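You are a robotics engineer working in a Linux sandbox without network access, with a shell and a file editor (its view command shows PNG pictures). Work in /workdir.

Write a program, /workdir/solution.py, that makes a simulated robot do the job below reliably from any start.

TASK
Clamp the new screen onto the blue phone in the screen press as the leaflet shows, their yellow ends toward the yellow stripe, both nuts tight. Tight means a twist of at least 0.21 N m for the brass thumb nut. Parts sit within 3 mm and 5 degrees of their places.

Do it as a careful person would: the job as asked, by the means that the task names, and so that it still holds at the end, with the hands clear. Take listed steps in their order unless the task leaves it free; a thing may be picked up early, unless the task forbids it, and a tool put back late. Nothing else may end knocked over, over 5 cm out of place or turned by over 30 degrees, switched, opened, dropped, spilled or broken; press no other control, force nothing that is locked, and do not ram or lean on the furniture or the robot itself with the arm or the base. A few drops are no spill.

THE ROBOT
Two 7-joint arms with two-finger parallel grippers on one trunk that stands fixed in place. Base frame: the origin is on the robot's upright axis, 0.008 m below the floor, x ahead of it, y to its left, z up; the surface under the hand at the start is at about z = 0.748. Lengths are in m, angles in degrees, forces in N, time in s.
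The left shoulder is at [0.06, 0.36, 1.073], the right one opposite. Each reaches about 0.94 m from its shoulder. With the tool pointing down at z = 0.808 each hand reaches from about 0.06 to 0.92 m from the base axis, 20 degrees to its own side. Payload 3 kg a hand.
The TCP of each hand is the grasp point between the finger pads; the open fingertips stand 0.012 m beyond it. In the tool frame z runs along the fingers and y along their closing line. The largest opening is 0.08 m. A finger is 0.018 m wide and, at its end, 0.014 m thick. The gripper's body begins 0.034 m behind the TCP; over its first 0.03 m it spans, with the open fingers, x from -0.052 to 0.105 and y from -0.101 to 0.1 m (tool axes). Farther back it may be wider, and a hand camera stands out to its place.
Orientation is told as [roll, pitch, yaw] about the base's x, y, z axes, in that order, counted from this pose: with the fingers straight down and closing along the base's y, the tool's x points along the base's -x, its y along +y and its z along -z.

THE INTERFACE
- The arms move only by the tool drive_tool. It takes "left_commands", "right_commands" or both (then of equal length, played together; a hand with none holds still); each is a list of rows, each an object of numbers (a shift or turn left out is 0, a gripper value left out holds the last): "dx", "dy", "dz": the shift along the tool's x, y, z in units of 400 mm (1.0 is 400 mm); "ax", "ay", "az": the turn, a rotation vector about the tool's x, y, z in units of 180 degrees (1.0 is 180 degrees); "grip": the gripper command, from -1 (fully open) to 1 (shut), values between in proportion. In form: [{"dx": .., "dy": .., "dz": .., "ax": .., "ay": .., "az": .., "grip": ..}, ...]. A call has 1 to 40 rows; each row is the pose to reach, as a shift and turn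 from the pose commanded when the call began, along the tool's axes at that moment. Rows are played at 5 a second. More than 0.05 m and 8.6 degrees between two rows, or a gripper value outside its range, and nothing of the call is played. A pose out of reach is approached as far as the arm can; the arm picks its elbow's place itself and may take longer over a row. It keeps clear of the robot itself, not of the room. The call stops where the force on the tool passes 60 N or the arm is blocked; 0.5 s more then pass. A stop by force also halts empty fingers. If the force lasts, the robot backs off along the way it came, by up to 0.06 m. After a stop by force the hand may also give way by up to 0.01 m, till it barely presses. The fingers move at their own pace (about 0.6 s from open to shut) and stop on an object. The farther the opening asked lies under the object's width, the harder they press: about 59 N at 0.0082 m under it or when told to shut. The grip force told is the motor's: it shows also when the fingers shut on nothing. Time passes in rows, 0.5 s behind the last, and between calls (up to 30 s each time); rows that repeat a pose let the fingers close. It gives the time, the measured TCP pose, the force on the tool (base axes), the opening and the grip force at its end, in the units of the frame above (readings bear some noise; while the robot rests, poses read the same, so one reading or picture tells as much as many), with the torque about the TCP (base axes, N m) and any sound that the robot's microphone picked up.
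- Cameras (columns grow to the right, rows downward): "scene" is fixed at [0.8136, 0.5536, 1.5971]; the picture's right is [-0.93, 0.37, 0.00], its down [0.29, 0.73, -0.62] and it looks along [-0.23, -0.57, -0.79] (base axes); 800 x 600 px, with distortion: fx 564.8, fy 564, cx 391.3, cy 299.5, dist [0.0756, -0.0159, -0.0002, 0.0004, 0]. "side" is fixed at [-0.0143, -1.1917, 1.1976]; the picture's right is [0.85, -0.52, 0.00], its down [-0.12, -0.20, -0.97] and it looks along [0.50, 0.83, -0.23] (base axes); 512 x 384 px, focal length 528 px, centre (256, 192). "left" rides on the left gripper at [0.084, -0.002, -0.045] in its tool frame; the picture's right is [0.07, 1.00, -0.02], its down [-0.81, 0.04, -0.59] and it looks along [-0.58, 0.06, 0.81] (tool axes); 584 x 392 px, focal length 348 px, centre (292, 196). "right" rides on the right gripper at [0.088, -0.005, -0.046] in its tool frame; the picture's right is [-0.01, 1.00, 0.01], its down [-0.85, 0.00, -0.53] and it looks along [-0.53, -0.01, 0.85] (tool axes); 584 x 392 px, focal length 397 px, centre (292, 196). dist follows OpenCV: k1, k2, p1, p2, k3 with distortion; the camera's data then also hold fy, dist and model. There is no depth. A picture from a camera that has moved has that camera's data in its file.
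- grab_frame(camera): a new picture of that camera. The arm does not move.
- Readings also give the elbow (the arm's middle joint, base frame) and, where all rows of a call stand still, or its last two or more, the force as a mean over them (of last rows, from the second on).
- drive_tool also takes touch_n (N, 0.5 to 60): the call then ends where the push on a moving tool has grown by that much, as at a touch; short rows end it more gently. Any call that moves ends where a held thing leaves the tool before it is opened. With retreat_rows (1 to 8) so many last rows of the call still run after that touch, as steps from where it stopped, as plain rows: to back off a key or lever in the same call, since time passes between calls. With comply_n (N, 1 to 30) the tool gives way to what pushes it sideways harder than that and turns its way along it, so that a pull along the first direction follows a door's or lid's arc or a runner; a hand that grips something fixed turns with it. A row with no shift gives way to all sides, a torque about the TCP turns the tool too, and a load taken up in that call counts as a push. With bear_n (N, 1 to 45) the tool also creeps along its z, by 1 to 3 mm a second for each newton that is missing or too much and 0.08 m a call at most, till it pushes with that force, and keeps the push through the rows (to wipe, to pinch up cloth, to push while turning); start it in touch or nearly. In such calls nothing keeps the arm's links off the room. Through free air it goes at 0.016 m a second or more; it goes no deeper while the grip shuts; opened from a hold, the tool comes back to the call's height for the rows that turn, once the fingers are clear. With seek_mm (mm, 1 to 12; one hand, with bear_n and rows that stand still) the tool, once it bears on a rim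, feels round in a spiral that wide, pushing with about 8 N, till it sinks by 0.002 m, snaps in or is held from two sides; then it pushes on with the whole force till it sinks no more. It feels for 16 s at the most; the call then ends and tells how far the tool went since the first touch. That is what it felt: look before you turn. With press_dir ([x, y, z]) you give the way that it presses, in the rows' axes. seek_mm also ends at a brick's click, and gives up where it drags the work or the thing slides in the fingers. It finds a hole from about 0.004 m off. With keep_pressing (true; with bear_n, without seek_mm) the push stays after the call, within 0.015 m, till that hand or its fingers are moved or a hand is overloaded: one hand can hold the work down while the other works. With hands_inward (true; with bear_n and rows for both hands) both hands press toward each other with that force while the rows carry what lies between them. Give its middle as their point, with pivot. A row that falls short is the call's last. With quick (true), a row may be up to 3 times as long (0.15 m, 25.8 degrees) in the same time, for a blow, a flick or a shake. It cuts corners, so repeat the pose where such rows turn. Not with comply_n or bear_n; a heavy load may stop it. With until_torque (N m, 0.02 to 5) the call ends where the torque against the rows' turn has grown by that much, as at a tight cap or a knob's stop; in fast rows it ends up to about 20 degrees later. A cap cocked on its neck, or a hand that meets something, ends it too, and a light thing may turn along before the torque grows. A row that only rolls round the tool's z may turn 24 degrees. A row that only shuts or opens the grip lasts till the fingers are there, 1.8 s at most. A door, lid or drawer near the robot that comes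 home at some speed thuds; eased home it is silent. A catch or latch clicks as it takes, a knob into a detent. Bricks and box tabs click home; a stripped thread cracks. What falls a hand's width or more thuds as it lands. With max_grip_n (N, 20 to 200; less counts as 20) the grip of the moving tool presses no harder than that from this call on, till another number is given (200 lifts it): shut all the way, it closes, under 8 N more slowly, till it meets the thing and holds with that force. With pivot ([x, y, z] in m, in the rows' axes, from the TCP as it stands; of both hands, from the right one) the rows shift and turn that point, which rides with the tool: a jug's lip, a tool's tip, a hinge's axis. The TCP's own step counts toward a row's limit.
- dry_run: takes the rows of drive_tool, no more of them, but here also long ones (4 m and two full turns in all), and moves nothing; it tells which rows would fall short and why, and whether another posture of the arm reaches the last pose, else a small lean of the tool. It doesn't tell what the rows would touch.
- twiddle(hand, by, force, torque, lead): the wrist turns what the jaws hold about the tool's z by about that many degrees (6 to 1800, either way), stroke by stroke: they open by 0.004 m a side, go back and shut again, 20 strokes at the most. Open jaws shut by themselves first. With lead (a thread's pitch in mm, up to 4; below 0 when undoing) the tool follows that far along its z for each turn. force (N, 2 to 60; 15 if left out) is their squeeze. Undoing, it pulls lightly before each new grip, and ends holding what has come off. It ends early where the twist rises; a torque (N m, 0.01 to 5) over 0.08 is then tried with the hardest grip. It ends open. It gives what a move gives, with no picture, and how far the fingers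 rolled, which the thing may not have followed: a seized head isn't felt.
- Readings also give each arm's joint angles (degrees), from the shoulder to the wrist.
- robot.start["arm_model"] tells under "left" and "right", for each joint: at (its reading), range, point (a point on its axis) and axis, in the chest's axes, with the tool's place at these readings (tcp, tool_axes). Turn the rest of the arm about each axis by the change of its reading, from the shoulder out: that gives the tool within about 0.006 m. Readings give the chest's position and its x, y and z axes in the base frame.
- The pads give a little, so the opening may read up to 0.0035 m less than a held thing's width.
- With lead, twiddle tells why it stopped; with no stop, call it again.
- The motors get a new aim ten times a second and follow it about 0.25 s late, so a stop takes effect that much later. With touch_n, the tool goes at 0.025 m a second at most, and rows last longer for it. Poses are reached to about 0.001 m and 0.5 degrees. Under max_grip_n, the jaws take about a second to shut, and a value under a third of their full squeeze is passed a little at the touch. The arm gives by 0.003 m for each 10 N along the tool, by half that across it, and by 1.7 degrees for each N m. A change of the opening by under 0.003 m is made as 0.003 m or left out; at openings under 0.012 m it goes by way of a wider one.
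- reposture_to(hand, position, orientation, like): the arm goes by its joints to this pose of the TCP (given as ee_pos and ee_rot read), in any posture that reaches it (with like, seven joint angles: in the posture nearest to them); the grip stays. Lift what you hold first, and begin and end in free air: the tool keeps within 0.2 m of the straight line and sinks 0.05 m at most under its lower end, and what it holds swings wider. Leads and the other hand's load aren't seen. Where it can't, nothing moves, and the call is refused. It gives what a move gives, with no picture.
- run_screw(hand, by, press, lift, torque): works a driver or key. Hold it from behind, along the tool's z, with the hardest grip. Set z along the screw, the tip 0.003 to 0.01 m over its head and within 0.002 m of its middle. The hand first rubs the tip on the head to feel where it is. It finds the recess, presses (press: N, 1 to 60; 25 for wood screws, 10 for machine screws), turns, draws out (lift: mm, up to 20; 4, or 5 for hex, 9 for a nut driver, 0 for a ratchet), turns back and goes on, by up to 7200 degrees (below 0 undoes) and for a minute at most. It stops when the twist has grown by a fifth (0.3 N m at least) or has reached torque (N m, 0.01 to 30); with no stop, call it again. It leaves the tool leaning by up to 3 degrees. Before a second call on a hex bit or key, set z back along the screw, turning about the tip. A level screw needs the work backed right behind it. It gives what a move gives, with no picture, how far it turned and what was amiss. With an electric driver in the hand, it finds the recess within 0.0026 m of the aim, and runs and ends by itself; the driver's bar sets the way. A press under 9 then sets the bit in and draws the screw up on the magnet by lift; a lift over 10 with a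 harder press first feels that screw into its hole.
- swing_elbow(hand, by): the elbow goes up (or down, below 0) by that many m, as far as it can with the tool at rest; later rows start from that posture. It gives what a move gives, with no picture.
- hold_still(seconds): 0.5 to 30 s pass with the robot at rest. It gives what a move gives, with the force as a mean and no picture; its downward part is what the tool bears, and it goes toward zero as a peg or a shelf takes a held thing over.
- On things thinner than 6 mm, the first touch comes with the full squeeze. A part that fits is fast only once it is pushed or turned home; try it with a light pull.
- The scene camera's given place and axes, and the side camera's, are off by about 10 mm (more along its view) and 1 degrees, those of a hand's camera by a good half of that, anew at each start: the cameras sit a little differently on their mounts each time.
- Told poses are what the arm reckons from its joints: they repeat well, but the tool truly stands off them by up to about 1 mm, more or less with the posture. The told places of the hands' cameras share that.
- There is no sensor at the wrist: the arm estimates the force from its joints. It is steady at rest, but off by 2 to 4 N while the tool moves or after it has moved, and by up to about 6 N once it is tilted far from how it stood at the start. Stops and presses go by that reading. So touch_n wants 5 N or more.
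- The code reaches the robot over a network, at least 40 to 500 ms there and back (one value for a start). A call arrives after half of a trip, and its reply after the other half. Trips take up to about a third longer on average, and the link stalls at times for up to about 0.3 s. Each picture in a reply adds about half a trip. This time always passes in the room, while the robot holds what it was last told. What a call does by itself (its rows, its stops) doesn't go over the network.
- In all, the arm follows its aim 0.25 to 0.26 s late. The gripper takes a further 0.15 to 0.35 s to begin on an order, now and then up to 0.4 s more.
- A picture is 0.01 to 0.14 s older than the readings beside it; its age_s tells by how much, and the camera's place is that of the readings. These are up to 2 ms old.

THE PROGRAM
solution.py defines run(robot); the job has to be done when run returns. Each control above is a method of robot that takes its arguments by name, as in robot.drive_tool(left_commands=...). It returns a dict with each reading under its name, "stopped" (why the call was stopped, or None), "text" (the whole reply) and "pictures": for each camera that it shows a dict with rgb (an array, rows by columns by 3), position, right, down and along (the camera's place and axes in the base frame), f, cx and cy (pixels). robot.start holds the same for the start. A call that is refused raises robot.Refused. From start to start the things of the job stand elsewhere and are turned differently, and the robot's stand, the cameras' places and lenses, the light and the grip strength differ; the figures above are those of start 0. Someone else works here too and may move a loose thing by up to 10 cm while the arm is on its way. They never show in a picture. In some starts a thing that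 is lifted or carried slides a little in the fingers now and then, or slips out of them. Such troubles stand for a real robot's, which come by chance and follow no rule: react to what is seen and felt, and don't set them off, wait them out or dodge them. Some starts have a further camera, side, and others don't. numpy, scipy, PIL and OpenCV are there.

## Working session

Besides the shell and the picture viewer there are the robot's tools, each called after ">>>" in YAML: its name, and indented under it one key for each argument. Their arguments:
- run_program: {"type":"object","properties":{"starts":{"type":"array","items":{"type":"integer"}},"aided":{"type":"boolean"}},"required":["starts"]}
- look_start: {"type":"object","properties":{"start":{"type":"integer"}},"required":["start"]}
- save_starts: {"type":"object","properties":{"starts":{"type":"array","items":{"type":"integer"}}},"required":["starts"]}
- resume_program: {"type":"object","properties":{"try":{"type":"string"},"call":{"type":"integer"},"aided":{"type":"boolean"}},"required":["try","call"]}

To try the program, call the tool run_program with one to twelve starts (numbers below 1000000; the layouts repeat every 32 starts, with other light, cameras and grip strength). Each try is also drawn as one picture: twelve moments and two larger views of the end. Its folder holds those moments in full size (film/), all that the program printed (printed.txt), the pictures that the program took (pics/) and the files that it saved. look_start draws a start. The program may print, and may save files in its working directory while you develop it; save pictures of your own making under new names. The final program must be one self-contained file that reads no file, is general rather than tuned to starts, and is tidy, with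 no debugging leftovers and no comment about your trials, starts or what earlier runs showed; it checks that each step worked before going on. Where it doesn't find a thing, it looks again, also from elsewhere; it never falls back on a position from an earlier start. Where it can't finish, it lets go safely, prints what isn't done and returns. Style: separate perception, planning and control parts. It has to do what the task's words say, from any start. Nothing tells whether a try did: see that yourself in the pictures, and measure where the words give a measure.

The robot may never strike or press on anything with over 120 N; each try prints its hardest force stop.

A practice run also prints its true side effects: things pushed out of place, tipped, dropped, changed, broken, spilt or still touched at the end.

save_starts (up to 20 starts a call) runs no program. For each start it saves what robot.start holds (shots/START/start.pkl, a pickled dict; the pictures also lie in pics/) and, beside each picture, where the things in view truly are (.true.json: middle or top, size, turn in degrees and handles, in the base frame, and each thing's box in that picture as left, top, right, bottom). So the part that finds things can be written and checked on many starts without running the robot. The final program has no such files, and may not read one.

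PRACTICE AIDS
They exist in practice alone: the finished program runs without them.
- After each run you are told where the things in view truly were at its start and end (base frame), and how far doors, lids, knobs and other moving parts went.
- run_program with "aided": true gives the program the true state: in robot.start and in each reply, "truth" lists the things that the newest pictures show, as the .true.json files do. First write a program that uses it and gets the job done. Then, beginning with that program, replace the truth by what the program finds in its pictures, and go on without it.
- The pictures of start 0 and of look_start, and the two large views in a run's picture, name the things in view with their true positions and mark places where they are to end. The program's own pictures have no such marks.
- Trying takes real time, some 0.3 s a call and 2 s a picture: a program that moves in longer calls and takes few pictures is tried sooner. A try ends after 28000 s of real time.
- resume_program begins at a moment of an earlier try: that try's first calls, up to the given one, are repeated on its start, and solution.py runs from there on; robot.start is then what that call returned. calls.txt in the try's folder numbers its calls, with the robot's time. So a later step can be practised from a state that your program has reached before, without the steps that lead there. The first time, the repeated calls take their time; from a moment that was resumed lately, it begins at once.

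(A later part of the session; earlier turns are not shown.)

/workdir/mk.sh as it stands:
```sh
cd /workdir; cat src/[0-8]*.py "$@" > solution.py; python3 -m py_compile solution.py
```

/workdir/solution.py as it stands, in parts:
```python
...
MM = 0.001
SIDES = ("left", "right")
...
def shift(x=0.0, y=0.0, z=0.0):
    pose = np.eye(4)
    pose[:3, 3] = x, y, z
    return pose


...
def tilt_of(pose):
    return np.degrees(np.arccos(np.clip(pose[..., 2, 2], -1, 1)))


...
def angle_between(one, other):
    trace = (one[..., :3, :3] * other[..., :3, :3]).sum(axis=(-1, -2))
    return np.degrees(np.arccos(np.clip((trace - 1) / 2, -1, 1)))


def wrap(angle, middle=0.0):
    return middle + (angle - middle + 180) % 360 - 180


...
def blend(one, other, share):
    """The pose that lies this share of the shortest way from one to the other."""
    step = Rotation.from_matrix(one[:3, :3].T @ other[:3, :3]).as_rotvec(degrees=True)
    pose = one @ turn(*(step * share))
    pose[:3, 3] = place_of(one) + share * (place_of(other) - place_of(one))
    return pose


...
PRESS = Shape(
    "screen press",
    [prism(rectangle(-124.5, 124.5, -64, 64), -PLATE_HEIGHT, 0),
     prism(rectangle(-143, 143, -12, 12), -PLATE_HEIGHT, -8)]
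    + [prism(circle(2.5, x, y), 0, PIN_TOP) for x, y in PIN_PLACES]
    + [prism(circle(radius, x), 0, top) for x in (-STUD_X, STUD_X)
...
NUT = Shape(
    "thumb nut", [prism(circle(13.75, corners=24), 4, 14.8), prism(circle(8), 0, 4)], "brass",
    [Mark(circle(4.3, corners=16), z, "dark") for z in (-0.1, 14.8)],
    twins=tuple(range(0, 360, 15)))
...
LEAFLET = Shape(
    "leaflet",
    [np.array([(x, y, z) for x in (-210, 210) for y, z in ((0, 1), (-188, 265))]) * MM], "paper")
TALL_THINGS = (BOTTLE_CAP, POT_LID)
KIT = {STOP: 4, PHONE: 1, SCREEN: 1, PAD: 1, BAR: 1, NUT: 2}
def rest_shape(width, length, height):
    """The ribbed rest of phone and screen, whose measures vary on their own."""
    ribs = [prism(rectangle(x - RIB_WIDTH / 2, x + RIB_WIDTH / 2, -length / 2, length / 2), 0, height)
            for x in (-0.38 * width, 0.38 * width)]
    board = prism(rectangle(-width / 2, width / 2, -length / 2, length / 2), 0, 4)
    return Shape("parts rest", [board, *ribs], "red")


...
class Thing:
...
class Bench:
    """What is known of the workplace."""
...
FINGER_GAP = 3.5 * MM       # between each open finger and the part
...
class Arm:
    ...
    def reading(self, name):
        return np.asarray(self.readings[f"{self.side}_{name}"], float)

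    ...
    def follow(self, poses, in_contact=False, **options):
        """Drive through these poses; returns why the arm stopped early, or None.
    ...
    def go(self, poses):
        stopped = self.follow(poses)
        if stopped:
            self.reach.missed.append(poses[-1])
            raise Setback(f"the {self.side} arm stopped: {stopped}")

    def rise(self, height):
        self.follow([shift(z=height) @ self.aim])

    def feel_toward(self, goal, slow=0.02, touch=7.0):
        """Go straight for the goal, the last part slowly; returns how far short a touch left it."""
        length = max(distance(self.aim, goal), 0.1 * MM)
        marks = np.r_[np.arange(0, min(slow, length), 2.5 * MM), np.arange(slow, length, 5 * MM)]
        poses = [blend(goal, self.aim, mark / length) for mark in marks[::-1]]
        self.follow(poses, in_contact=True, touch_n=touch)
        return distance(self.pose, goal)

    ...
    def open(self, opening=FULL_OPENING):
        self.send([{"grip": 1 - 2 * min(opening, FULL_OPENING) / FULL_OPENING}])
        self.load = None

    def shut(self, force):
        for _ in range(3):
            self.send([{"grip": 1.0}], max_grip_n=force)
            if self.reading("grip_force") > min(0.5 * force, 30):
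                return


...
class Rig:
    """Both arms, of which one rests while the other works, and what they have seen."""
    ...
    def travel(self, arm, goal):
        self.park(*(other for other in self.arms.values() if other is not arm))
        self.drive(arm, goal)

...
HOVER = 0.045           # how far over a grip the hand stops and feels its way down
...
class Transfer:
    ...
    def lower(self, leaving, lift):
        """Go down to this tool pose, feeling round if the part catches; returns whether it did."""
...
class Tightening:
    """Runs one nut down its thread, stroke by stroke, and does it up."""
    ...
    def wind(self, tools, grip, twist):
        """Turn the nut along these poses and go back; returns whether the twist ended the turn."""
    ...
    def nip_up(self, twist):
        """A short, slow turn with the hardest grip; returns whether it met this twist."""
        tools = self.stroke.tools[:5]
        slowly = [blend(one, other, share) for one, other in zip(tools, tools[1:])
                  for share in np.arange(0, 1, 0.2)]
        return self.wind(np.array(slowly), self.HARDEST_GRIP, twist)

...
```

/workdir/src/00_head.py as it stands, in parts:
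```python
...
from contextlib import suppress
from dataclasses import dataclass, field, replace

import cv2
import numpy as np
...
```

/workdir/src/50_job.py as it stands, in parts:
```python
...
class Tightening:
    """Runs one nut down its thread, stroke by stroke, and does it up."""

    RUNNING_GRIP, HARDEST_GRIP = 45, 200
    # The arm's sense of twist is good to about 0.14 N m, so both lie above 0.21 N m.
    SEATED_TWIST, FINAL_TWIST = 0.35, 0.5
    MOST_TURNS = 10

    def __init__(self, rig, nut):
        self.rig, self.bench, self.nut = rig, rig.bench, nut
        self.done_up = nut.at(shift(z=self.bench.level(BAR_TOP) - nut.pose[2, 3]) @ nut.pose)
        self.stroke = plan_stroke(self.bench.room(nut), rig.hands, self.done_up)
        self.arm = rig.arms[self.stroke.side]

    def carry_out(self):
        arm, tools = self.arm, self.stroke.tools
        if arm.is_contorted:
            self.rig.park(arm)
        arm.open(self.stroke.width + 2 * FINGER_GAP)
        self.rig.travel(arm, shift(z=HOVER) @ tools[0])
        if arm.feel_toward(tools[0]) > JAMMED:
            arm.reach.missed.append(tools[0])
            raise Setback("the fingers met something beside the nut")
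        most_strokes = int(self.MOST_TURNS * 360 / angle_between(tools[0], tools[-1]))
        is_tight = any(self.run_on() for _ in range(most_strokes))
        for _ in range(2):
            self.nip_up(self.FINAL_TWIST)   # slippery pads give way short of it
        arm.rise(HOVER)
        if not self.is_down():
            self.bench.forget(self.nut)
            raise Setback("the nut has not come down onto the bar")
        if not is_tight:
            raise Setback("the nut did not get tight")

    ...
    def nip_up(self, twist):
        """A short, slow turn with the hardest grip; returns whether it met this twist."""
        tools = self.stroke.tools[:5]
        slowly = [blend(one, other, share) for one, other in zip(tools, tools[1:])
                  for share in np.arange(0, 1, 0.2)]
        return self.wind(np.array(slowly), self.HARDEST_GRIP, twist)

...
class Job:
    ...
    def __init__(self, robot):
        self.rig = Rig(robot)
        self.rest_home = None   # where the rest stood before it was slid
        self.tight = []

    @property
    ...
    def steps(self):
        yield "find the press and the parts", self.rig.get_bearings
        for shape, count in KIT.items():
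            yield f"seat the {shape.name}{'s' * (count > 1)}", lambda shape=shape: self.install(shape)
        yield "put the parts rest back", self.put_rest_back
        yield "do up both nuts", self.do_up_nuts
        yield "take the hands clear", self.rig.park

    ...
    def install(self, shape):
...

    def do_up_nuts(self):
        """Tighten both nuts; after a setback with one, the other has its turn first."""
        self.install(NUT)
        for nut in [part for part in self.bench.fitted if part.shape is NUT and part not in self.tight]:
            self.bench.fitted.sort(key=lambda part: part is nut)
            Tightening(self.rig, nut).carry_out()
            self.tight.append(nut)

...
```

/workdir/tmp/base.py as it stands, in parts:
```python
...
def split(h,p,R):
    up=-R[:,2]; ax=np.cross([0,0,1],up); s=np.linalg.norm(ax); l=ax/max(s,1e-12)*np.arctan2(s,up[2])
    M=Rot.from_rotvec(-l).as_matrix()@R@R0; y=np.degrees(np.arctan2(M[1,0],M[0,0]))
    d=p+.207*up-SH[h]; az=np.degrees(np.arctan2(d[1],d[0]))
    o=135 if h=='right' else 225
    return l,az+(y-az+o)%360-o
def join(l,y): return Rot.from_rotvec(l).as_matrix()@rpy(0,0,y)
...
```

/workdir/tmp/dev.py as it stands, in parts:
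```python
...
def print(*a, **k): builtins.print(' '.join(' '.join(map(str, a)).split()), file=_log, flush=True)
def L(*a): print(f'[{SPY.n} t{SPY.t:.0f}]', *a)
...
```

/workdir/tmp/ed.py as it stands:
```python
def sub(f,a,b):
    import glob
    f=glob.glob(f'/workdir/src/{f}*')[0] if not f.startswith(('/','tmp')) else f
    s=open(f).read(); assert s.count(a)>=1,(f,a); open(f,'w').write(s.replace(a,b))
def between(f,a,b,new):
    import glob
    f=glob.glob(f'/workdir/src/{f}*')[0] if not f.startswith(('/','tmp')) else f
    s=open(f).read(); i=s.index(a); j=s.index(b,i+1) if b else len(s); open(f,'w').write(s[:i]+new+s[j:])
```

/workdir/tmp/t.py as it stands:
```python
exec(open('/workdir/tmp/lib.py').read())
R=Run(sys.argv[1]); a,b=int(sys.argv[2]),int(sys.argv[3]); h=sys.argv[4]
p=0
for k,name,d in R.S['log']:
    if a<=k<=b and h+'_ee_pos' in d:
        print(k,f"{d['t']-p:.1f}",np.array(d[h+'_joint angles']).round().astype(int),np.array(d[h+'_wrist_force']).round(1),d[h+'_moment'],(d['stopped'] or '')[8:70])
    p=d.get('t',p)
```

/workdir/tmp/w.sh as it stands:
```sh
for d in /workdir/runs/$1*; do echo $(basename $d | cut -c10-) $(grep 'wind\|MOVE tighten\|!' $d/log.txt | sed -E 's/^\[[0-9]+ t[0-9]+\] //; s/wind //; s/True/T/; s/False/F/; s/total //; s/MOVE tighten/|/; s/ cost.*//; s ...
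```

```bash
cd /workdir && python3 - <<'EOF'
import pickle
S=pickle.load(open('/workdir/runs/025_start217/state.pkl','rb'))
print([t for k,n,d in S['log'] if k==518 for t in d['truth'] if 'nut' in t['name']])
EOF
cat > tmp/probe2.py <<'EOF'

import glob, json, pickle
def run(robot):
    S = pickle.load(open(f'/workdir/runs/{RUN}/state.pkl', 'rb'))
    st = dict(S['start']); st.update({k: v for k, v in robot.hold_still(seconds=0.5).items() if k != 'pictures'})
    class R:
        start = st; Refused = robot.Refused; most = 0
        def __getattr__(s, n):
            def call(**k):
                o = getattr(robot, n)(**k)
                for l in o['text'].splitlines():
                    if 'sound' in l.lower() or 'heard' in l.lower() or 'crack' in l.lower(): print('!', l[:80])
                R.most = max([R.most] + [norm(o.get(h + '_wrist_force', 0)) for h in SIDES]); return o
            return call
    rig = Rig(R())
    for h in SIDES: vars(rig.arms[h].camera).update(S['cams'][h])
    sh = {x.name: x for x in (*KIT, *TALL_THINGS, PRESS, LEAFLET)}; th = lambda t: t and Thing(sh.get(t[0]) or rest_shape(*t[3] / MM), t[1], t[2])
    B = rig.bench = Bench.__new__(Bench); b = S['bench']; B.last_known = {}
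    B.press, B.leaflet, B.rest, B.loose, B.fitted = th(b['press']), th(b['leaflet']), th(b['rest']), [th(t) for t in b['loose']], [th(t) for t in b['fitted']]
    for nut in [t for t in B.fitted if t.shape is NUT]:
        T = Tightening(rig, nut); arm, tools = T.arm, T.stroke.tools; h = arm.side; W = T.stroke.width + 2 * FINGER_GAP
        def yaw():
            return min((t for t in robot.grab_frame(camera=h)['truth'] if 'nut' in t['name']), key=lambda t: norm(t['centre'] - nut.middle))['yaw']
        arm.open(W); rig.travel(arm, shift(z=HOVER) @ tools[0]); y0 = yaw(); arm.feel_toward(tools[0])
        rel = lambda: f'{wrap(yaw() - y0):.0f}'
        def undo(n):
            arm.go(tools[1:n + 1]); arm.shut(200); arm.follow(tools[n - 1::-1], in_contact=True); arm.open(W)
        def plain(t, grip):
            arm.shut(grip); a = rel(); s = arm.follow(t[1:], in_contact=True); arm.open(W); arm.go(tools[angle_between(tools, arm.pose).argmin()::-1]); return f'({a}){rel()}' + ('!' + s if s else '')
        fine = lambda n, k: np.array([blend(a, c, s) for a, c in zip(tools[:n], tools[1:n + 1]) for s in np.arange(k) / k])
        print(h, 'arc', len(tools) * 8 - 8, 'tilt', round(180 - tilt_of(tools[0])))
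        for name, n in (('old', 8), ('slow', 9), ('fast', 10), ('old', 11)):
            undo(n); R.most = 0; out = [rel(), '|']
            out += [str(T.wind(tools, 45, .35))[0] + rel()]
            for _ in range(4): out += [str(T.nip_up(.35))[0] + rel()]
            out += ['|']
            for _ in range(2 if name == 'old' else 3):
                out += [str(T.nip_up(.5))[0] + rel() if name == 'old' else plain(fine(4, 5), 50) if name == 'slow' else plain(tools[:9], 50)]
            print(' ', name, ' '.join(out), f'F{R.most:.0f}')
        print('  hardest', plain(tools[:9], 200), plain(tools[:9], 200))
        for _ in range(2):
            undo(9); arm.shut(200); out = []
            for p in fine(11, 2)[1:]:
                arm.follow([p], in_contact=True); out.append(f'{rel()}:{100 * arm.reading("moment")[2]:.0f}')
            print('  grip', arm.reading('grip_force'), ' '.join(out)); arm.open(W); arm.go(tools[10::-1])
        arm.rise(HOVER)
EOF
cat > tmp/mkprobe2.sh <<'EOF'
(cat /workdir/tmp/solution_v026.py; echo; echo "RUN='$1'"; cat /workdir/tmp/probe2.py) > /workdir/solution.py; tail -n 1 /workdir/runs/$1/calls.txt
EOF
sh tmp/mkprobe2.sh 021_start94; tail -qn 1 runs/021_start90/calls.txt runs/025_start217/calls.txt; for d in runs/02[01]*; do python3 -c "
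import pickle,sys
S=pickle.load(open('$d/state.pkl','rb')); print('$d'[5:],len(S['log']),[max(d.get(h+'_grip_force',0) for k,n,d in S['log']) for h in ('left','right')],end='; ')"; done
```

```text
[{'name': 'brass thumb nut', 'centre': [0.787, 0.079, 0.796], 'size': [0.026, 0.026, 0.014], 'yaw': 74.0, 'tilt': 0, 'foot_top_z': [0.788, 0.803]}, {'name': 'brass thumb nut', 'centre': [0.76, -0.105, 0.796], 'size': [0.026, 0.026, 0.014], 'yaw': -35.0, 'tilt': 0, 'foot_top_z': [0.788, 0.803]}]
421 879.1 s reposture_to
402 823.0 s reposture_to
521 1046.4 s reposture_to
020_start64 432 [59.4, 59.5]; 020_start82 461 [54.5, 54.5]; 020_start83 636 [39.8, 39.5]; 020_start89 489 [42.6, 42.8]; 020_start90 706 [38.1, 27.8]; 020_start91 457 [52.4, 52.5]; 020_start92 389 [37.9, 48.7]; 020_start93 457 [62.6, 19.3]; 020_start94 435 [31.5, 31.9]; 020_start95 408 [33.9, 33.8]; 021_start100 436 [62.4, 62.4]; 021_start109 412 [40.5, 40.7]; 021_start112 470 [54.3, 54.9]; 021_start116 416 [39.8, 39.6]; 021_start119 410 [57.4, 57.4]; 021_start90 402 [37.8, 28.1]; 021_start94 421 [31.6, 31.7]; 021_start97 406 [65.5, 65.7]; 
```

>>> resume_program:
  try: "021_start94"
  call: 421
  aided: true

```text
start 94: the program ran to its end; ended at 1569 s after 586 calls; force stops 0; side effects: none; picture: runs/030_start94/film.png
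truly, at the start (base frame, m): corner stop middle [0.77, 0.311, 0.753], turned -141.0 degrees; corner stop middle [0.516, 0.274, 0.753], turned 96.0 degrees; corner stop middle [0.682, 0.249, 0.753], turned -42.0 degrees; corner stop middle [0.628, 0.168, 0.753], turned 132.0 degrees; screenless blue phone middle [0.735, -0.299, 0.767], turned 76.0 degrees; new white screen middle [0.836, -0.336, 0.764], turned -101.0 degrees; red press pad middle [0.512, -0.217, 0.75], turned 72.0 degrees; black pressure bar middle [0.484, 0.055, 0.75], turned 70.0 degrees; brass thumb nut middle [0.673, -0.025, 0.753], turned -94.0 degrees; brass thumb nut middle [0.617, 0.263, 0.753], turned 64.0 degrees; cotton bud pot middle [0.604, 0.427, 0.792], turned 177.0 degrees; cleaning alcohol bottle middle [0.494, -0.434, 0.815], turned 118.0 degrees; ribbed parts rest middle [0.79, -0.324, 0.754], turned -108.0 degrees
truly, at the end (base frame, m): corner stop middle [0.747, 0.022, 0.77], turned 100.0 degrees; corner stop middle [0.806, 0.032, 0.77], turned 10.0 degrees; corner stop middle [0.769, -0.107, 0.77], turned -171.0 degrees; corner stop middle [0.828, -0.097, 0.77], turned -81.0 degrees; screenless blue phone middle [0.787, -0.037, 0.766], turned -81.0 degrees; new white screen middle [0.788, -0.038, 0.772], turned -81.0 degrees; red press pad middle [0.788, -0.037, 0.779], turned -80.0 degrees; black pressure bar middle [0.788, -0.037, 0.79], turned -80.0 degrees; brass thumb nut middle [0.805, -0.142, 0.803], turned -103.0 degrees; brass thumb nut middle [0.77, 0.067, 0.803], turned 23.0 degrees; leaflet middle [0.983, 0.014, 0.874], turned -84.0 degrees; cleaning alcohol bottle middle [0.494, -0.434, 0.815], turned 118.0 degrees; cotton bud pot middle [0.604, 0.427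, 0.792], turned 177.0 degrees; ribbed parts rest middle [0.79, -0.324, 0.754], turned -108.0 degrees
right arc 168 tilt 0
  old 58 | T-10 T-10 T-10 T-10 T-10 | T-10 F-10 F6
  slow 58 | T-8 T-8 T-8 T-8 T-8 | (-8)-8 (-8)-9 (-9)-9 F3
  fast 58 | T-6 T-6 T-7 T-6 T-7 | (-7)-9 (-9)-9 (-9)-9 F5
  old 57 | T-9 T-9 T-9 T-9 T-9 | F-10 T-10 F4
  hardest (-10)-10 (-10)-10
  grip 31.1 53:5 49:2 45:11 41:12 37:5 33:11 29:10 25:17 21:22 17:21 13:17 10:27 6:35 2:18 -2:26 -5:62 -8:62 -9:56 -10:52 -10:26 -10:18
  grip 30.8 54:27 49:21 45:18 42:17 37:16 33:15 30:14 25:13 21:10 17:9 13:11 9:9 6:19 2:37 -2:54 -5:57 -8:74 -9:55 -10:58 -10:36 -10:43
left arc 168 tilt 0
  old 64 | T5 T5 T4 T4 T3 | T2 T0 F6
  slow 67 | T-1 T-1 T-1 T-1 T-1 | (-1)-2 (-2)-2 (-2)-2 F7
  fast 36 | T1 T1 T1 T1 T1 | (1)1 (1)-1 (-1)-1 F6
  old 66 | T2 T1 T1 T1 T1 | T0 T0 F4
  hardest (0)-1 (-1)-1
  grip 30.9 62:-1 58:2 54:8 50:6 46:8 42:10 38:-2 34:-4 30:-1 26:1 22:14 18:19 15:21 11:29 7:15 4:28 1:52 -1:57 -1:37 -2:41 -2:30
  grip 31.0 62:6 59:10 55:4 51:6 47:11 43:11 38:6 35:0 30:2 27:-6 22:-6 18:3 15:6 11:25 7:32 4:48 1:60 -1:53 -1:36 -1:41 -1:25
```

```bash
cd /workdir && python3 - <<'EOF'
import pickle,glob,re,numpy as np
for r in ['021_start94']+[d.split('/')[-1] for d in sorted(glob.glob('runs/022*'))]:
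    S=pickle.load(open(f'/workdir/runs/{r}/state.pkl','rb')); L=open(f'runs/{r}/log.txt').read()
    ks=sorted({int(k) for k in re.findall(r'\[(\d+) t\d+\] is_down',L)})
    print(r,[(k,[(t['centre'][1],t['yaw']) for t in d['truth'] if 'nut' in t['name']]) for k,n,d in S['log'] if k in ks])
EOF
sh tmp/w.sh 022; grep -n "MOVE tighten" runs/021_start94/log.txt; python3 tmp/t.py 021_start94 322 346 right | cut -c1-110
```

```text
021_start94 [(348, [(-0.142, -94.0), (0.067, 129.0)]), (419, [(-0.142, -93.0), (0.067, 23.0)])]
022_start130 [(458, [(0.181, 37.0), (-0.029, 168.0)]), (553, [(0.181, 37.0), (-0.029, -108.0)]), (580, [(0.181, 34.0), (-0.029, -108.0)])]
022_start135 []
022_start137 [(509, [(0.021, 138.0), (-0.173, 68.0)]), (640, [(0.021, -167.0), (-0.173, 68.0)]), (675, [(0.021, -167.0), (-0.173, 61.0)])]
022_start139 [(493, [(-0.164, 146.0), (0.023, -72.0)]), (576, [(-0.164, 146.0), (0.023, -33.0)]), (603, [(-0.164, 142.0), (0.023, -33.0)])]
022_start140 [(521, [(0.163, -91.0), (-0.04, -127.0)]), (632, [(0.163, -91.0), (-0.04, 82.0)]), (659, [(0.163, -99.0), (-0.04, 82.0)])]
022_start150 [(608, [(-0.166, -71.0), (0.016, -172.0)]), (720, [(-0.166, -71.0), (0.016, 129.0)]), (748, [(-0.166, -74.0), (0.016, 129.0)])]
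130 ! heard: thud | left 168,0 (6.79) t1 T2 T2 t1 | right 136,10 (6.78) t6 T5 T5 t4 | left 168,0 (0.01) t4 T4 T5 t4
135 ! heard: thud
137 ! heard: thud ! heard: thud | right 168,0 (5.83) t27 F30 F30 t1 | left 104,25 (6.07) f30 T6 F30 t4 | right 168,0 (0.48) t3 F30 F30 f30 t3
139 | right 168,15 T24 F30 t23 | left 168,0 (6.96) t2 F30 F30 t5 | right 168,15 (0.06) t0 T26 F30 t0
140 | left 168,0 (5.36) t0 T1 T8 t0 | right 88,25 (5.37) t0 T0 T8 t1 | left 168,0 (0.00) t1 T7 T0 t0
150 | right 72,15 (1.68) f30 (4.00) f30 (6.11) t8 T16 T23 t0 | left 104,20 (6.25) t0 T6 T4 t3 | right 72,15 (0.06) t0 T1 F30 t0
153:[272 t450] MOVE tighten right arc 168 tilt 0 cost 3.6
164:[348 t672] MOVE tighten left arc 168 tilt 0 cost 3.6
322 4.8 [  7  63  16  59 -17  59 -77] [1.9 0.4 0.3] [-0.09, 0.28, 0.21] 
323 1.3 [  7  63  16  59 -17  59 -77] [1.1 0.7 0.6] [-0.06, 0.22, 0.22] 
324 4.8 [ 22  63 -10  60  11  58  80] [ 0.4 -1.2  0.5] [-0.41, 0.06, 0.06] 
325 1.6 [ 22  63 -10  59  11  59  80] [-0.1  0.6  0. ] [-0.4, 0.05, 0.05] 
326 4.8 [  7  64  16  59 -17  60 -77] [ 0.6 -0.1 -0.3] [-0.08, 0.2, 0.05] 
327 1.3 [  7  64  16  59 -17  60 -77] [1.3 0.8 0.1] [-0.07, 0.18, 0.01] 
328 1.2 [  8  63  14  59 -14  59 -65] [-2.3 -1.7  1.7] [-0.15, 0.03, 0.13] in row 3 (right hand): the torque g
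329 1.3 [  8  63  14  59 -14  59 -65] [-0.5 -0.5  0.7] [-0.1, 0.02, 0.11] 
330 1.2 [  7  64  16  59 -17  60 -77] [-0.2  1.2 -1.5] [-0.21, -0.04, 0.04] 
331 1.3 [  7  64  16  59 -16  60 -77] [-3.3 -0.7  0.6] [-0.13, -0.02, 0.04] 
332 5.2 [  9  63  12  59 -13  59 -56] [ 1.  -0.2  0. ] [0.05, 0.58, 0.02] in row 16 (right hand): the torque g
333 1.3 [  9  63  13  59 -13  59 -56] [ 0.6  0.  -0.4] [0.02, 0.21, 0.11] 
334 3.6 [  7  64  16  59 -17  60 -77] [-0.2  0.2  1.1] [0.01, 0.09, 0.03] 
335 1.1 [  7  64  16  59 -17  60 -77] [-3.5 -0.5  2.2] [0.0, -0.26, 0.16] 
336 7.2 [ 10  63  11  59 -12  59 -50] [0.3 0.6 0.4] [-0.05, 0.27, 0.55] 
337 1.6 [ 10  63  11  59 -12  59 -49] [ 1.5  0.5 -0.1] [-0.07, 0.17, 0.0] 
338 4.4 [  7  64  16  59 -16  60 -77] [ 0.5 -0.7 -0.6] [-0.03, 0.24, 0.05] 
339 1.3 [  7  64  16  59 -16  60 -77] [-4.6 -1.7  0.6] [0.0, -0.14, 0.18] 
340 4.8 [ 10  63  11  59 -12  59 -50] [ 1.6  1.4 -0.8] [-0.35, 0.01, 0.4] 
341 1.3 [ 10  63  11  59 -12  59 -49] [ 0.4  0.9 -0.4] [-0.28, 0.15, -0.03] 
342 4.4 [  7  64  16  59 -16  60 -77] [ 2.2  0.7 -0.2] [-0.11, 0.21, 0.18] 
343 1.2 [  7  63  16  59 -16  60 -77] [ 0.8 -0.4  1.7] [-0.08, 0.58, 0.35] 
344 1.1 [  7  63  16  59 -16  60 -77] [-0.7 -1.7  0.3] [0.04, 0.29, 0.21] in row 3 (right hand): the torque gr
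345 1.3 [  7  63  16  59 -16  59 -77] [ 0.1 -0.4 -0.9] [0.02, 0.02, 0.13] 
346 0.8 [  7  63  15  59 -16  59 -77] [ 0.   1.  -0.3] [-0.1, -0.03, 0.13] 
```

```bash
cd /workdir && sed -i 's/if t.shape is NUT\]:/if t.shape is NUT][:1]:/' solution.py && sed -i "s/(('old', 8), ('slow', 9), ('fast', 10), ('old', 11))/(('fast', 8),)/" solution.py && grep -n "NUT\]\[:1\]\|('fast', 8)" solution.py
```

```text
2273:    for nut in [t for t in B.fitted if t.shape is NUT][:1]:
2285:        for name, n in (('fast', 8),):
```

>>> resume_program:
  try: "021_start94"
  call: 348
  aided: true

```text
start 94: the program ran to its end; ended at 825 s after 164 calls; force stops 0; side effects: none; picture: runs/031_start94/film.png
truly, at the start (base frame, m): corner stop middle [0.77, 0.311, 0.753], turned -141.0 degrees; corner stop middle [0.516, 0.274, 0.753], turned 96.0 degrees; corner stop middle [0.682, 0.249, 0.753], turned -42.0 degrees; corner stop middle [0.628, 0.168, 0.753], turned 132.0 degrees; screenless blue phone middle [0.735, -0.299, 0.767], turned 76.0 degrees; new white screen middle [0.836, -0.336, 0.764], turned -101.0 degrees; red press pad middle [0.512, -0.217, 0.75], turned 72.0 degrees; black pressure bar middle [0.484, 0.055, 0.75], turned 70.0 degrees; brass thumb nut middle [0.673, -0.025, 0.753], turned -94.0 degrees; brass thumb nut middle [0.617, 0.263, 0.753], turned 64.0 degrees; cotton bud pot middle [0.604, 0.427, 0.792], turned 177.0 degrees; cleaning alcohol bottle middle [0.494, -0.434, 0.815], turned 118.0 degrees; ribbed parts rest middle [0.79, -0.324, 0.754], turned -108.0 degrees
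truly, at the end (base frame, m): corner stop middle [0.747, 0.022, 0.77], turned 100.0 degrees; corner stop middle [0.806, 0.032, 0.77], turned 10.0 degrees; corner stop middle [0.769, -0.107, 0.77], turned -171.0 degrees; corner stop middle [0.828, -0.097, 0.77], turned -81.0 degrees; screenless blue phone middle [0.787, -0.037, 0.766], turned -81.0 degrees; new white screen middle [0.788, -0.038, 0.772], turned -81.0 degrees; red press pad middle [0.788, -0.037, 0.779], turned -80.0 degrees; black pressure bar middle [0.788, -0.037, 0.79], turned -80.0 degrees; brass thumb nut middle [0.805, -0.142, 0.804], turned -97.0 degrees; brass thumb nut middle [0.77, 0.067, 0.811], turned 129.0 degrees; ribbed parts rest middle [0.79, -0.324, 0.754], turned -108.0 degrees; leaflet middle [0.983, 0.014, 0.874], turned -84.0 degrees; cotton bud pot middle [0.604, 0.427, 0.792], turned 177.0 degrees; cleaning alcohol bottle middle [0.494, -0.434, 0.815], turned 118.0 degrees; steel thumb screw middle [0.859, -0.577, 0.76], turned -104.0 degrees
right arc 168 tilt 0
  fast 59 | T-1 T-1 T-1 T-1 T-1 | (-1)-1 (-1)-1 (-1)-2 F5
  hardest (-2)-2 (-2)-2
  grip 30.7 -2:49 -2:39 -2:37 -2:26 -2:19 -2:6 -2:-8 -2:50 -2:54 -2:42 -2:28 -2:26 -2:13 -2:-7 -2:-25 -2:39 -3:43 -3:43 -3:32 -3:18 -3:23
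  grip 31.2 -2:41 -2:26 -2:15 -2:14 -2:11 -2:5 -2:4 -2:27 -3:49 -3:33 -3:36 -3:14 -3:25 -3:24 -3:-3 -3:57 -3:52 -3:33 -3:31 -3:8 -3:10
```

```bash
cd /workdir && sh tmp/mkprobe2.sh 021_start97
```

```text
406 859.2 s reposture_to
```

>>> resume_program:
  try: "021_start97"
  call: 406
  aided: true

```text
start 97: the program ran to its end; ended at 1500 s after 585 calls; force stops 0; side effects: none; picture: runs/032_start97/film.png
truly, at the start (base frame, m): corner stop middle [0.476, -0.052, 0.745], turned 142.0 degrees; corner stop middle [0.747, 0.125, 0.745], turned -147.0 degrees; corner stop middle [0.831, 0.124, 0.745], turned -178.0 degrees; corner stop middle [0.751, 0.192, 0.745], turned -157.0 degrees; screenless blue phone middle [0.672, -0.279, 0.758], turned 62.0 degrees; new white screen middle [0.749, -0.3, 0.755], turned 77.0 degrees; red press pad middle [0.395, -0.173, 0.742], turned 118.0 degrees; black pressure bar middle [0.617, 0.032, 0.742], turned 77.0 degrees; brass thumb nut middle [0.86, 0.221, 0.744], turned 89.0 degrees; brass thumb nut middle [0.685, 0.217, 0.744], turned -19.0 degrees; cotton bud pot middle [0.549, -0.23, 0.784], turned -41.0 degrees; ribbed parts rest middle [0.71, -0.287, 0.745], turned -104.0 degrees
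truly, at the end (base frame, m): corner stop middle [0.789, -0.105, 0.76], turned -96.0 degrees; corner stop middle [0.746, 0.017, 0.76], turned 84.0 degrees; corner stop middle [0.735, -0.101, 0.76], turned 174.0 degrees; corner stop middle [0.8, 0.011, 0.76], turned -6.0 degrees; screenless blue phone middle [0.768, -0.045, 0.756], turned -95.0 degrees; new white screen middle [0.768, -0.045, 0.761], turned -96.0 degrees; red press pad middle [0.768, -0.045, 0.768], turned -96.0 degrees; black pressure bar middle [0.768, -0.044, 0.778], turned 85.0 degrees; brass thumb nut middle [0.758, -0.139, 0.79], turned -171.0 degrees; brass thumb nut middle [0.777, 0.05, 0.79], turned 140.0 degrees; ribbed parts rest middle [0.71, -0.287, 0.745], turned -104.0 degrees; leaflet middle [0.97, -0.064, 0.877], turned -96.0 degrees; cotton bud pot middle [0.549, -0.23, 0.784], turned -41.0 degrees
left arc 168 tilt 0
  old 58 | T8 F-3 T-4 T-3 T-4 | T-6 T-6 F6
  slow 58 | T0 T-3 T-4 T-4 T-4 | (-4)-6 (-6)-7 (-7)-8 F5
  fast 57 | T0 T-4 T-4 T-4 T-4 | (-4)-8 (-8)-8 (-8)-8 F7
  old 80 | T7 T1 T-1 T-3 T-3 | T-6 T-6 F9
  hardest (-6)-16 (-16)-16
  grip 65.1 51:8 47:0 43:9 39:14 35:1 31:13 27:-5 23:13 19:13 16:15 12:8 8:38 5:21 1:19 -2:29 -5:48 -8:58 -11:83 -14:66 -15:71 -15:35
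  grip 65.1 51:3 47:2 43:7 39:13 35:-7 31:12 27:4 23:-8 19:4 15:9 12:20 8:20 5:39 1:40 -2:65 -5:65 -9:44 -12:81 -14:74 -15:53 -15:52
right arc 168 tilt 0
  old 57 | T12 T11 T11 T11 T12 | T13 F1 F4
  slow 57 | T13 T14 T11 T11 T10 | (10)9 (9)8 (8)7 F5
  fast 87 | T10 T10 T8 T7 T7 | (7)7 (7)6 (6)6 F4
  old 88 | T9 T5 T5 T4 T3 | T3 T0 F4
  hardest (0)-3 (-3)-4
  grip 64.9 51:4 47:2 43:7 39:-3 35:5 31:4 28:11 24:11 20:30 17:23 14:32 11:48 7:59 4:49 2:76 -1:59 -2:64 -2:54 -3:47 -3:24 -3:23
  grip 65.5 52:19 48:17 44:19 40:14 36:5 32:10 28:4 24:0 21:11 17:19 14:34 11:67 7:52 4:63 2:69 -1:81 -2:61 -2:50 -3:37 -3:27 -3:8
```

```bash
cd /workdir && PYTHONPATH=tmp python3 - <<'EOF'
from ed import *
sub('50','''    RUNNING_GRIP, HARDEST_GRIP = 45, 200
''','''    RUNNING_GRIP, FIRM_GRIP = 45, 60
''')
sub('50','SEATED_TWIST, FINAL_TWIST = 0.35, 0.5','SEATED_TWIST, FINAL_TWIST = 0.35, 0.9')
sub('50','self.nip_up(self.FINAL_TWIST)   # slippery pads give way short of it','self.nip_up(self.FINAL_TWIST)   # finger tight: the pads may give way short of it')
sub('50','A short, slow turn with the hardest grip','A short, slow turn with a firm grip')
sub('50','self.HARDEST_GRIP, twist','self.FIRM_GRIP, twist')
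sub('50','''        self.tight = []
''','')
sub('50','''lambda shape=shape: self.install(shape)''','partial(self.install, shape)')
sub('50','''        yield "do up both nuts", self.do_up_nuts
''','''        yield "do up both nuts", partial(self.do_up_nuts, [])
        yield "go over both nuts again", partial(self.do_up_nuts, [])   # one eases the other
''')
sub('50','def do_up_nuts(self):','def do_up_nuts(self, tight):')
sub('50','part not in self.tight]','part not in tight]')
sub('50','self.tight.append(nut)','tight.append(nut)')
sub('00','''from dataclasses import dataclass, field, replace
''','''from dataclasses import dataclass, field, replace
from functools import partial
''')
EOF
sh mk.sh tmp/dev.py; cat > tmp/y.py <<'EOF'
import pickle,glob,re,sys
for d in sorted(glob.glob(f'/workdir/runs/{sys.argv[1]}*')):
    S=pickle.load(open(f'{d}/state.pkl','rb')); L=open(f'{d}/log.txt').read()
    ks=sorted({int(k) for k in re.findall(r'\[(\d+) t\d+\] is_down',L)})
    print(d.split('/')[-1],len(S['log']),[[int(t['yaw']) for t in d['truth'] if 'nut' in t['name']] for k,n,d in S['log'] if k in ks],[l[:60] for l in L.splitlines() if l.startswith(('Setb','Done','Stopp'))])
EOF
```

```text
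(no output)
```

>>> run_program:
  starts: [94,90,217,272]
  aided: true

```text
start 94: the program ran to its end; ended at 987 s after 475 calls; force stops 0; side effects: none; picture: runs/033_start94/film.png
truly, at the start (base frame, m): corner stop middle [0.77, 0.311, 0.753], turned -141.0 degrees; corner stop middle [0.516, 0.274, 0.753], turned 96.0 degrees; corner stop middle [0.682, 0.249, 0.753], turned -42.0 degrees; corner stop middle [0.628, 0.168, 0.753], turned 132.0 degrees; screenless blue phone middle [0.735, -0.299, 0.767], turned 76.0 degrees; new white screen middle [0.836, -0.336, 0.764], turned -101.0 degrees; red press pad middle [0.512, -0.217, 0.75], turned 72.0 degrees; black pressure bar middle [0.484, 0.055, 0.75], turned 70.0 degrees; brass thumb nut middle [0.673, -0.025, 0.753], turned -94.0 degrees; brass thumb nut middle [0.617, 0.263, 0.753], turned 64.0 degrees; cotton bud pot middle [0.604, 0.427, 0.792], turned 177.0 degrees; cleaning alcohol bottle middle [0.494, -0.434, 0.815], turned 118.0 degrees; ribbed parts rest middle [0.79, -0.324, 0.754], turned -108.0 degrees
truly, at the end (base frame, m): corner stop middle [0.747, 0.022, 0.77], turned 100.0 degrees; corner stop middle [0.806, 0.033, 0.77], turned 10.0 degrees; corner stop middle [0.768, -0.107, 0.77], turned -170.0 degrees; corner stop middle [0.828, -0.097, 0.77], turned -81.0 degrees; screenless blue phone middle [0.788, -0.037, 0.766], turned -80.0 degrees; new white screen middle [0.788, -0.037, 0.772], turned -81.0 degrees; red press pad middle [0.787, -0.037, 0.779], turned -80.0 degrees; black pressure bar middle [0.788, -0.037, 0.79], turned -80.0 degrees; brass thumb nut middle [0.805, -0.142, 0.803], turned -104.0 degrees; brass thumb nut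 middle [0.77, 0.067, 0.803], turned 24.0 degrees; cleaning alcohol bottle middle [0.494, -0.434, 0.815], turned 118.0 degrees; cotton bud pot middle [0.604, 0.427, 0.792], turned 177.0 degrees

start 90: the program ran to its end; ended at 948 s after 481 calls; force stops 0; side effects: none; picture: runs/033_start90/film.png
truly, at the start (base frame, m): corner stop middle [0.571, 0.056, 0.739], turned 73.0 degrees; corner stop middle [0.704, 0.33, 0.739], turned 53.0 degrees; corner stop middle [0.478, 0.236, 0.739], turned 167.0 degrees; corner stop middle [0.472, 0.338, 0.739], turned 34.0 degrees; screenless blue phone middle [0.545, -0.232, 0.753], turned 120.0 degrees; new white screen middle [0.641, -0.202, 0.751], turned 116.0 degrees; red press pad middle [0.469, -0.354, 0.736], turned 62.0 degrees; black pressure bar middle [0.563, 0.232, 0.736], turned -101.0 degrees; brass thumb nut middle [0.517, 0.06, 0.738], turned -101.0 degrees; brass thumb nut middle [0.678, 0.445, 0.738], turned 96.0 degrees; ribbed parts rest middle [0.601, -0.21, 0.74], turned -73.0 degrees; leaflet middle [0.902, 0.026, 0.86], turned -94.0 degrees; cotton bud pot middle [0.894, 0.339, 0.778], turned 168.0 degrees; steel thumb screw middle [0.653, -0.5, 0.749], turned -94.0 degrees; new green battery pack middle [0.544, -0.496, 0.736], turned -51.0 degrees; steel thumb screw middle [0.65, -0.548, 0.749], turned -94.0 degrees
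truly, at the end (base frame, m): corner stop middle [0.735, 0.02, 0.755], turned -94.0 degrees; corner stop middle [0.742, 0.142, 0.755], turned -4.0 degrees; corner stop middle [0.686, 0.146, 0.755], turned 86.0 degrees; corner stop middle [0.679, 0.024, 0.755], turned 176.0 degrees; screenless blue phone middle [0.711, 0.083, 0.751], turned -93.0 degrees; new white screen middle [0.711, 0.083, 0.756], turned -94.0 degrees; red press pad middle [0.711, 0.083, 0.763], turned -94.0 degrees; black pressure bar middle [0.711, 0.083, 0.773], turned 86.0 degrees; brass thumb nut middle [0.717, 0.183, 0.785], turned -58.0 degrees; brass thumb nut middle [0.704, -0.015, 0.785], turned 78.0 degrees; new green battery pack middle [0.544, -0.496, 0.736], turned -51.0 degrees; steel thumb screw middle [0.653, -0.5, 0.749], turned -94.0 degrees; steel thumb screw middle [0.65, -0.548, 0.749], turned -94.0 degrees; yellow battery cover middle [0.486, -0.684, 0.736], turned -91.0 degrees; ribbed parts rest middle [0.601, -0.21, 0.74], turned -73.0 degrees

start 217: the program ran to its end; ended at 1068 s after 522 calls; force stops 0; side effects: none; picture: runs/033_start217/film.png
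truly, at the start (base frame, m): corner stop middle [0.807, 0.162, 0.751], turned -52.0 degrees; corner stop middle [0.623, 0.239, 0.751], turned -166.0 degrees; corner stop middle [0.723, 0.173, 0.751], turned 69.0 degrees; corner stop middle [0.88, 0.329, 0.751], turned 111.0 degrees; screenless blue phone middle [0.667, -0.326, 0.766], turned 88.0 degrees; new white screen middle [0.743, -0.317, 0.763], turned 89.0 degrees; red press pad middle [0.428, -0.088, 0.748], turned -6.0 degrees; black pressure bar middle [0.569, 0.155, 0.749], turned -64.0 degrees; brass thumb nut middle [0.729, 0.32, 0.751], turned 59.0 degrees; brass thumb nut middle [0.707, 0.078, 0.751], turned -27.0 degrees; cleaning alcohol bottle middle [0.674, 0.468, 0.815], turned 51.0 degrees; ribbed parts rest middle [0.699, -0.322, 0.753], turned -83.0 degrees; steel thumb screw middle [0.671, -0.589, 0.763], turned -98.0 degrees
truly, at the end (base frame, m): corner stop middle [0.792, -0.074, 0.766], turned -99.0 degrees; corner stop middle [0.808, 0.04, 0.766], turned -9.0 degrees; corner stop middle [0.739, -0.066, 0.766], turned 172.0 degrees; corner stop middle [0.755, 0.048, 0.766], turned 81.0 degrees; screenless blue phone middle [0.774, -0.013, 0.763], turned -97.0 degrees; new white screen middle [0.773, -0.014, 0.768], turned -99.0 degrees; red press pad middle [0.774, -0.012, 0.774], turned 82.0 degrees; black pressure bar middle [0.774, -0.013, 0.784], turned 82.0 degrees; brass thumb nut middle [0.787, 0.079, 0.795], turned 33.0 degrees; brass thumb nut middle [0.76, -0.105, 0.795], turned -59.0 degrees; cleaning alcohol bottle middle [0.674, 0.468, 0.815], turned 51.0 degrees; new green battery pack middle [0.538, -0.652, 0.75], turned -53.0 degrees; steel thumb screw middle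 [0.671, -0.589, 0.763], turned -98.0 degrees; ribbed parts rest middle [0.699, -0.322, 0.753], turned -83.0 degrees

start 272: the program ran to its end; ended at 1218 s after 628 calls; force stops 0; side effects: none; picture: runs/033_start272/film.png
truly, at the start (base frame, m): corner stop middle [0.729, 0.247, 0.742], turned 135.0 degrees; corner stop middle [0.804, 0.435, 0.742], turned 25.0 degrees; corner stop middle [0.69, 0.062, 0.742], turned -165.0 degrees; corner stop middle [0.862, 0.364, 0.742], turned -75.0 degrees; screenless blue phone middle [0.644, -0.207, 0.755], turned 77.0 degrees; new white screen middle [0.774, -0.21, 0.753], turned -83.0 degrees; red press pad middle [0.374, 0.126, 0.739], turned 144.0 degrees; black pressure bar middle [0.53, 0.022, 0.739], turned 69.0 degrees; brass thumb nut middle [0.628, -0.03, 0.741], turned 155.0 degrees; brass thumb nut middle [0.649, 0.325, 0.741], turned 177.0 degrees; ribbed parts rest middle [0.727, -0.207, 0.743], turned -89.0 degrees
truly, at the end (base frame, m): corner stop middle [0.804, 0.137, 0.758], turned 9.0 degrees; corner stop middle [0.826, 0.02, 0.758], turned -78.0 degrees; corner stop middle [0.772, 0.009, 0.758], turned -169.0 degrees; corner stop middle [0.75, 0.127, 0.758], turned 101.0 degrees; screenless blue phone middle [0.787, 0.073, 0.754], turned -80.0 degrees; new white screen middle [0.787, 0.073, 0.759], turned -80.0 degrees; red press pad middle [0.788, 0.073, 0.765], turned -79.0 degrees; black pressure bar middle [0.788, 0.073, 0.775], turned -80.0 degrees; brass thumb nut middle [0.806, -0.022, 0.788], turned 174.0 degrees; brass thumb nut middle [0.77, 0.169, 0.788], turned 37.0 degrees; cleaning alcohol bottle middle [0.687, 0.592, 0.805], turned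 -76.0 degrees
```

```bash
cd /workdir && ls -d runs/* | tail -n 4; n=$(ls -d runs/* | tail -n 1 | cut -c6-8); python3 tmp/y.py $n; sed -i 's/cut -c1-250/cut -c1-420/' tmp/w.sh; sh tmp/w.sh $n
```

```text
runs/033_start217
runs/033_start272
runs/033_start90
runs/033_start94
033_start217 522 [[43, 56], [45, -54], [33, -54], [33, -59]] ['Setback: the right arm stopped: stopped in row 7 (right hand', 'Done: the screen is clamped onto the phone and both nuts are']
033_start272 628 [[-44, 46], [177, 46], [177, 37], [174, 37]] ['Setback: the right arm stopped: stopped in row 4 (right hand', 'Setback: the fingers met something beside the pressure bar', 'Setback: the pressure bar is no longer where it was', 'Setback: the right arm stopped: stopped in row 7 (right hand', 'Done: the screen is clamped onto the phone and both nuts are']
033_start90 481 [[-92, 85], [-57, 85], [-57, 78], [-58, 78]] ['Setback: the thumb nut is no longer where it was', 'Done: the screen is clamped onto the phone and both nuts are']
033_start94 475 [[-94, 130], [-94, 25], [-104, 25], [-104, 24]] ['Done: the screen is clamped onto the phone and both nuts are']
217 | left 168,0 (5.24) 60 t 0 5.24 60 t 1 5.24 60 t 1 5.25 60 t 15 5.29 | right 168,0 (5.24) 60 t 1 5.24 60 t 0 5.24 60 t 2 5.25 60 t 2 5.26 | left 168,0 (0.01) 60 t 0 0.01 60 t 0 0.01 60 t 0 0.01 60 t 0 0.01 60 T 6 0.11 | right 168,0 (0.02) 60 t 9 0.05 60 t 9 0.07 60 t 8 0.10 60 t 8 0.12
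272 | left 168,0 (6.35) 60 t 0 6.35 60 t 0 6.35 60 t 1 6.35 60 t 1 6.35 60 T 24 6.42 | left 88,20 (6.31) 60 t 27 6.39 60 t 1 6.39 60 t 1 6.39 60 t 1 6.40 | left 168,0 (0.00) 60 t 0 0.01 60 t 0 0.01 60 t 1 0.01 60 t 0 0.01 60 T 7 0.11 | left 88,20 (0.03) 60 t 9 0.05 60 t 8 0.08 60 t 8 0.10 60 t 7 0.12 60 T 16 0.25
90 | left 168,0 (5.94) 60 t 1 5.94 60 t 1 5.94 60 t 0 5.94 60 t 1 5.95 | left 168,0 (5.95) 60 t 5 5.96 60 t 7 5.98 60 t 7 6.00 60 t 7 6.02 | left 168,0 (0.01) 60 t 9 0.04 60 t 7 0.06 60 t 8 0.08 60 t 7 0.10 | left 168,0 (0.03) 60 t 9 0.05 60 t 9 0.08 60 t 10 0.11 60 t 9 0.13
94 | right 168,0 (5.28) 60 t 28 5.36 60 t 0 5.36 60 t 0 5.36 60 t 0 5.36 | left 168,0 (5.32) 60 t 6 5.33 60 t 5 5.35 60 t 5 5.36 60 t 6 5.38 | right 168,0 (0.49) 60 t 8 0.51 60 t 8 0.54 60 t 8 0.56 60 t 8 0.58 | left 168,0 (0.02) 60 t 6 0.04 60 t 6 0.06 60 t 7 0.08 60 t 6 0.09
```

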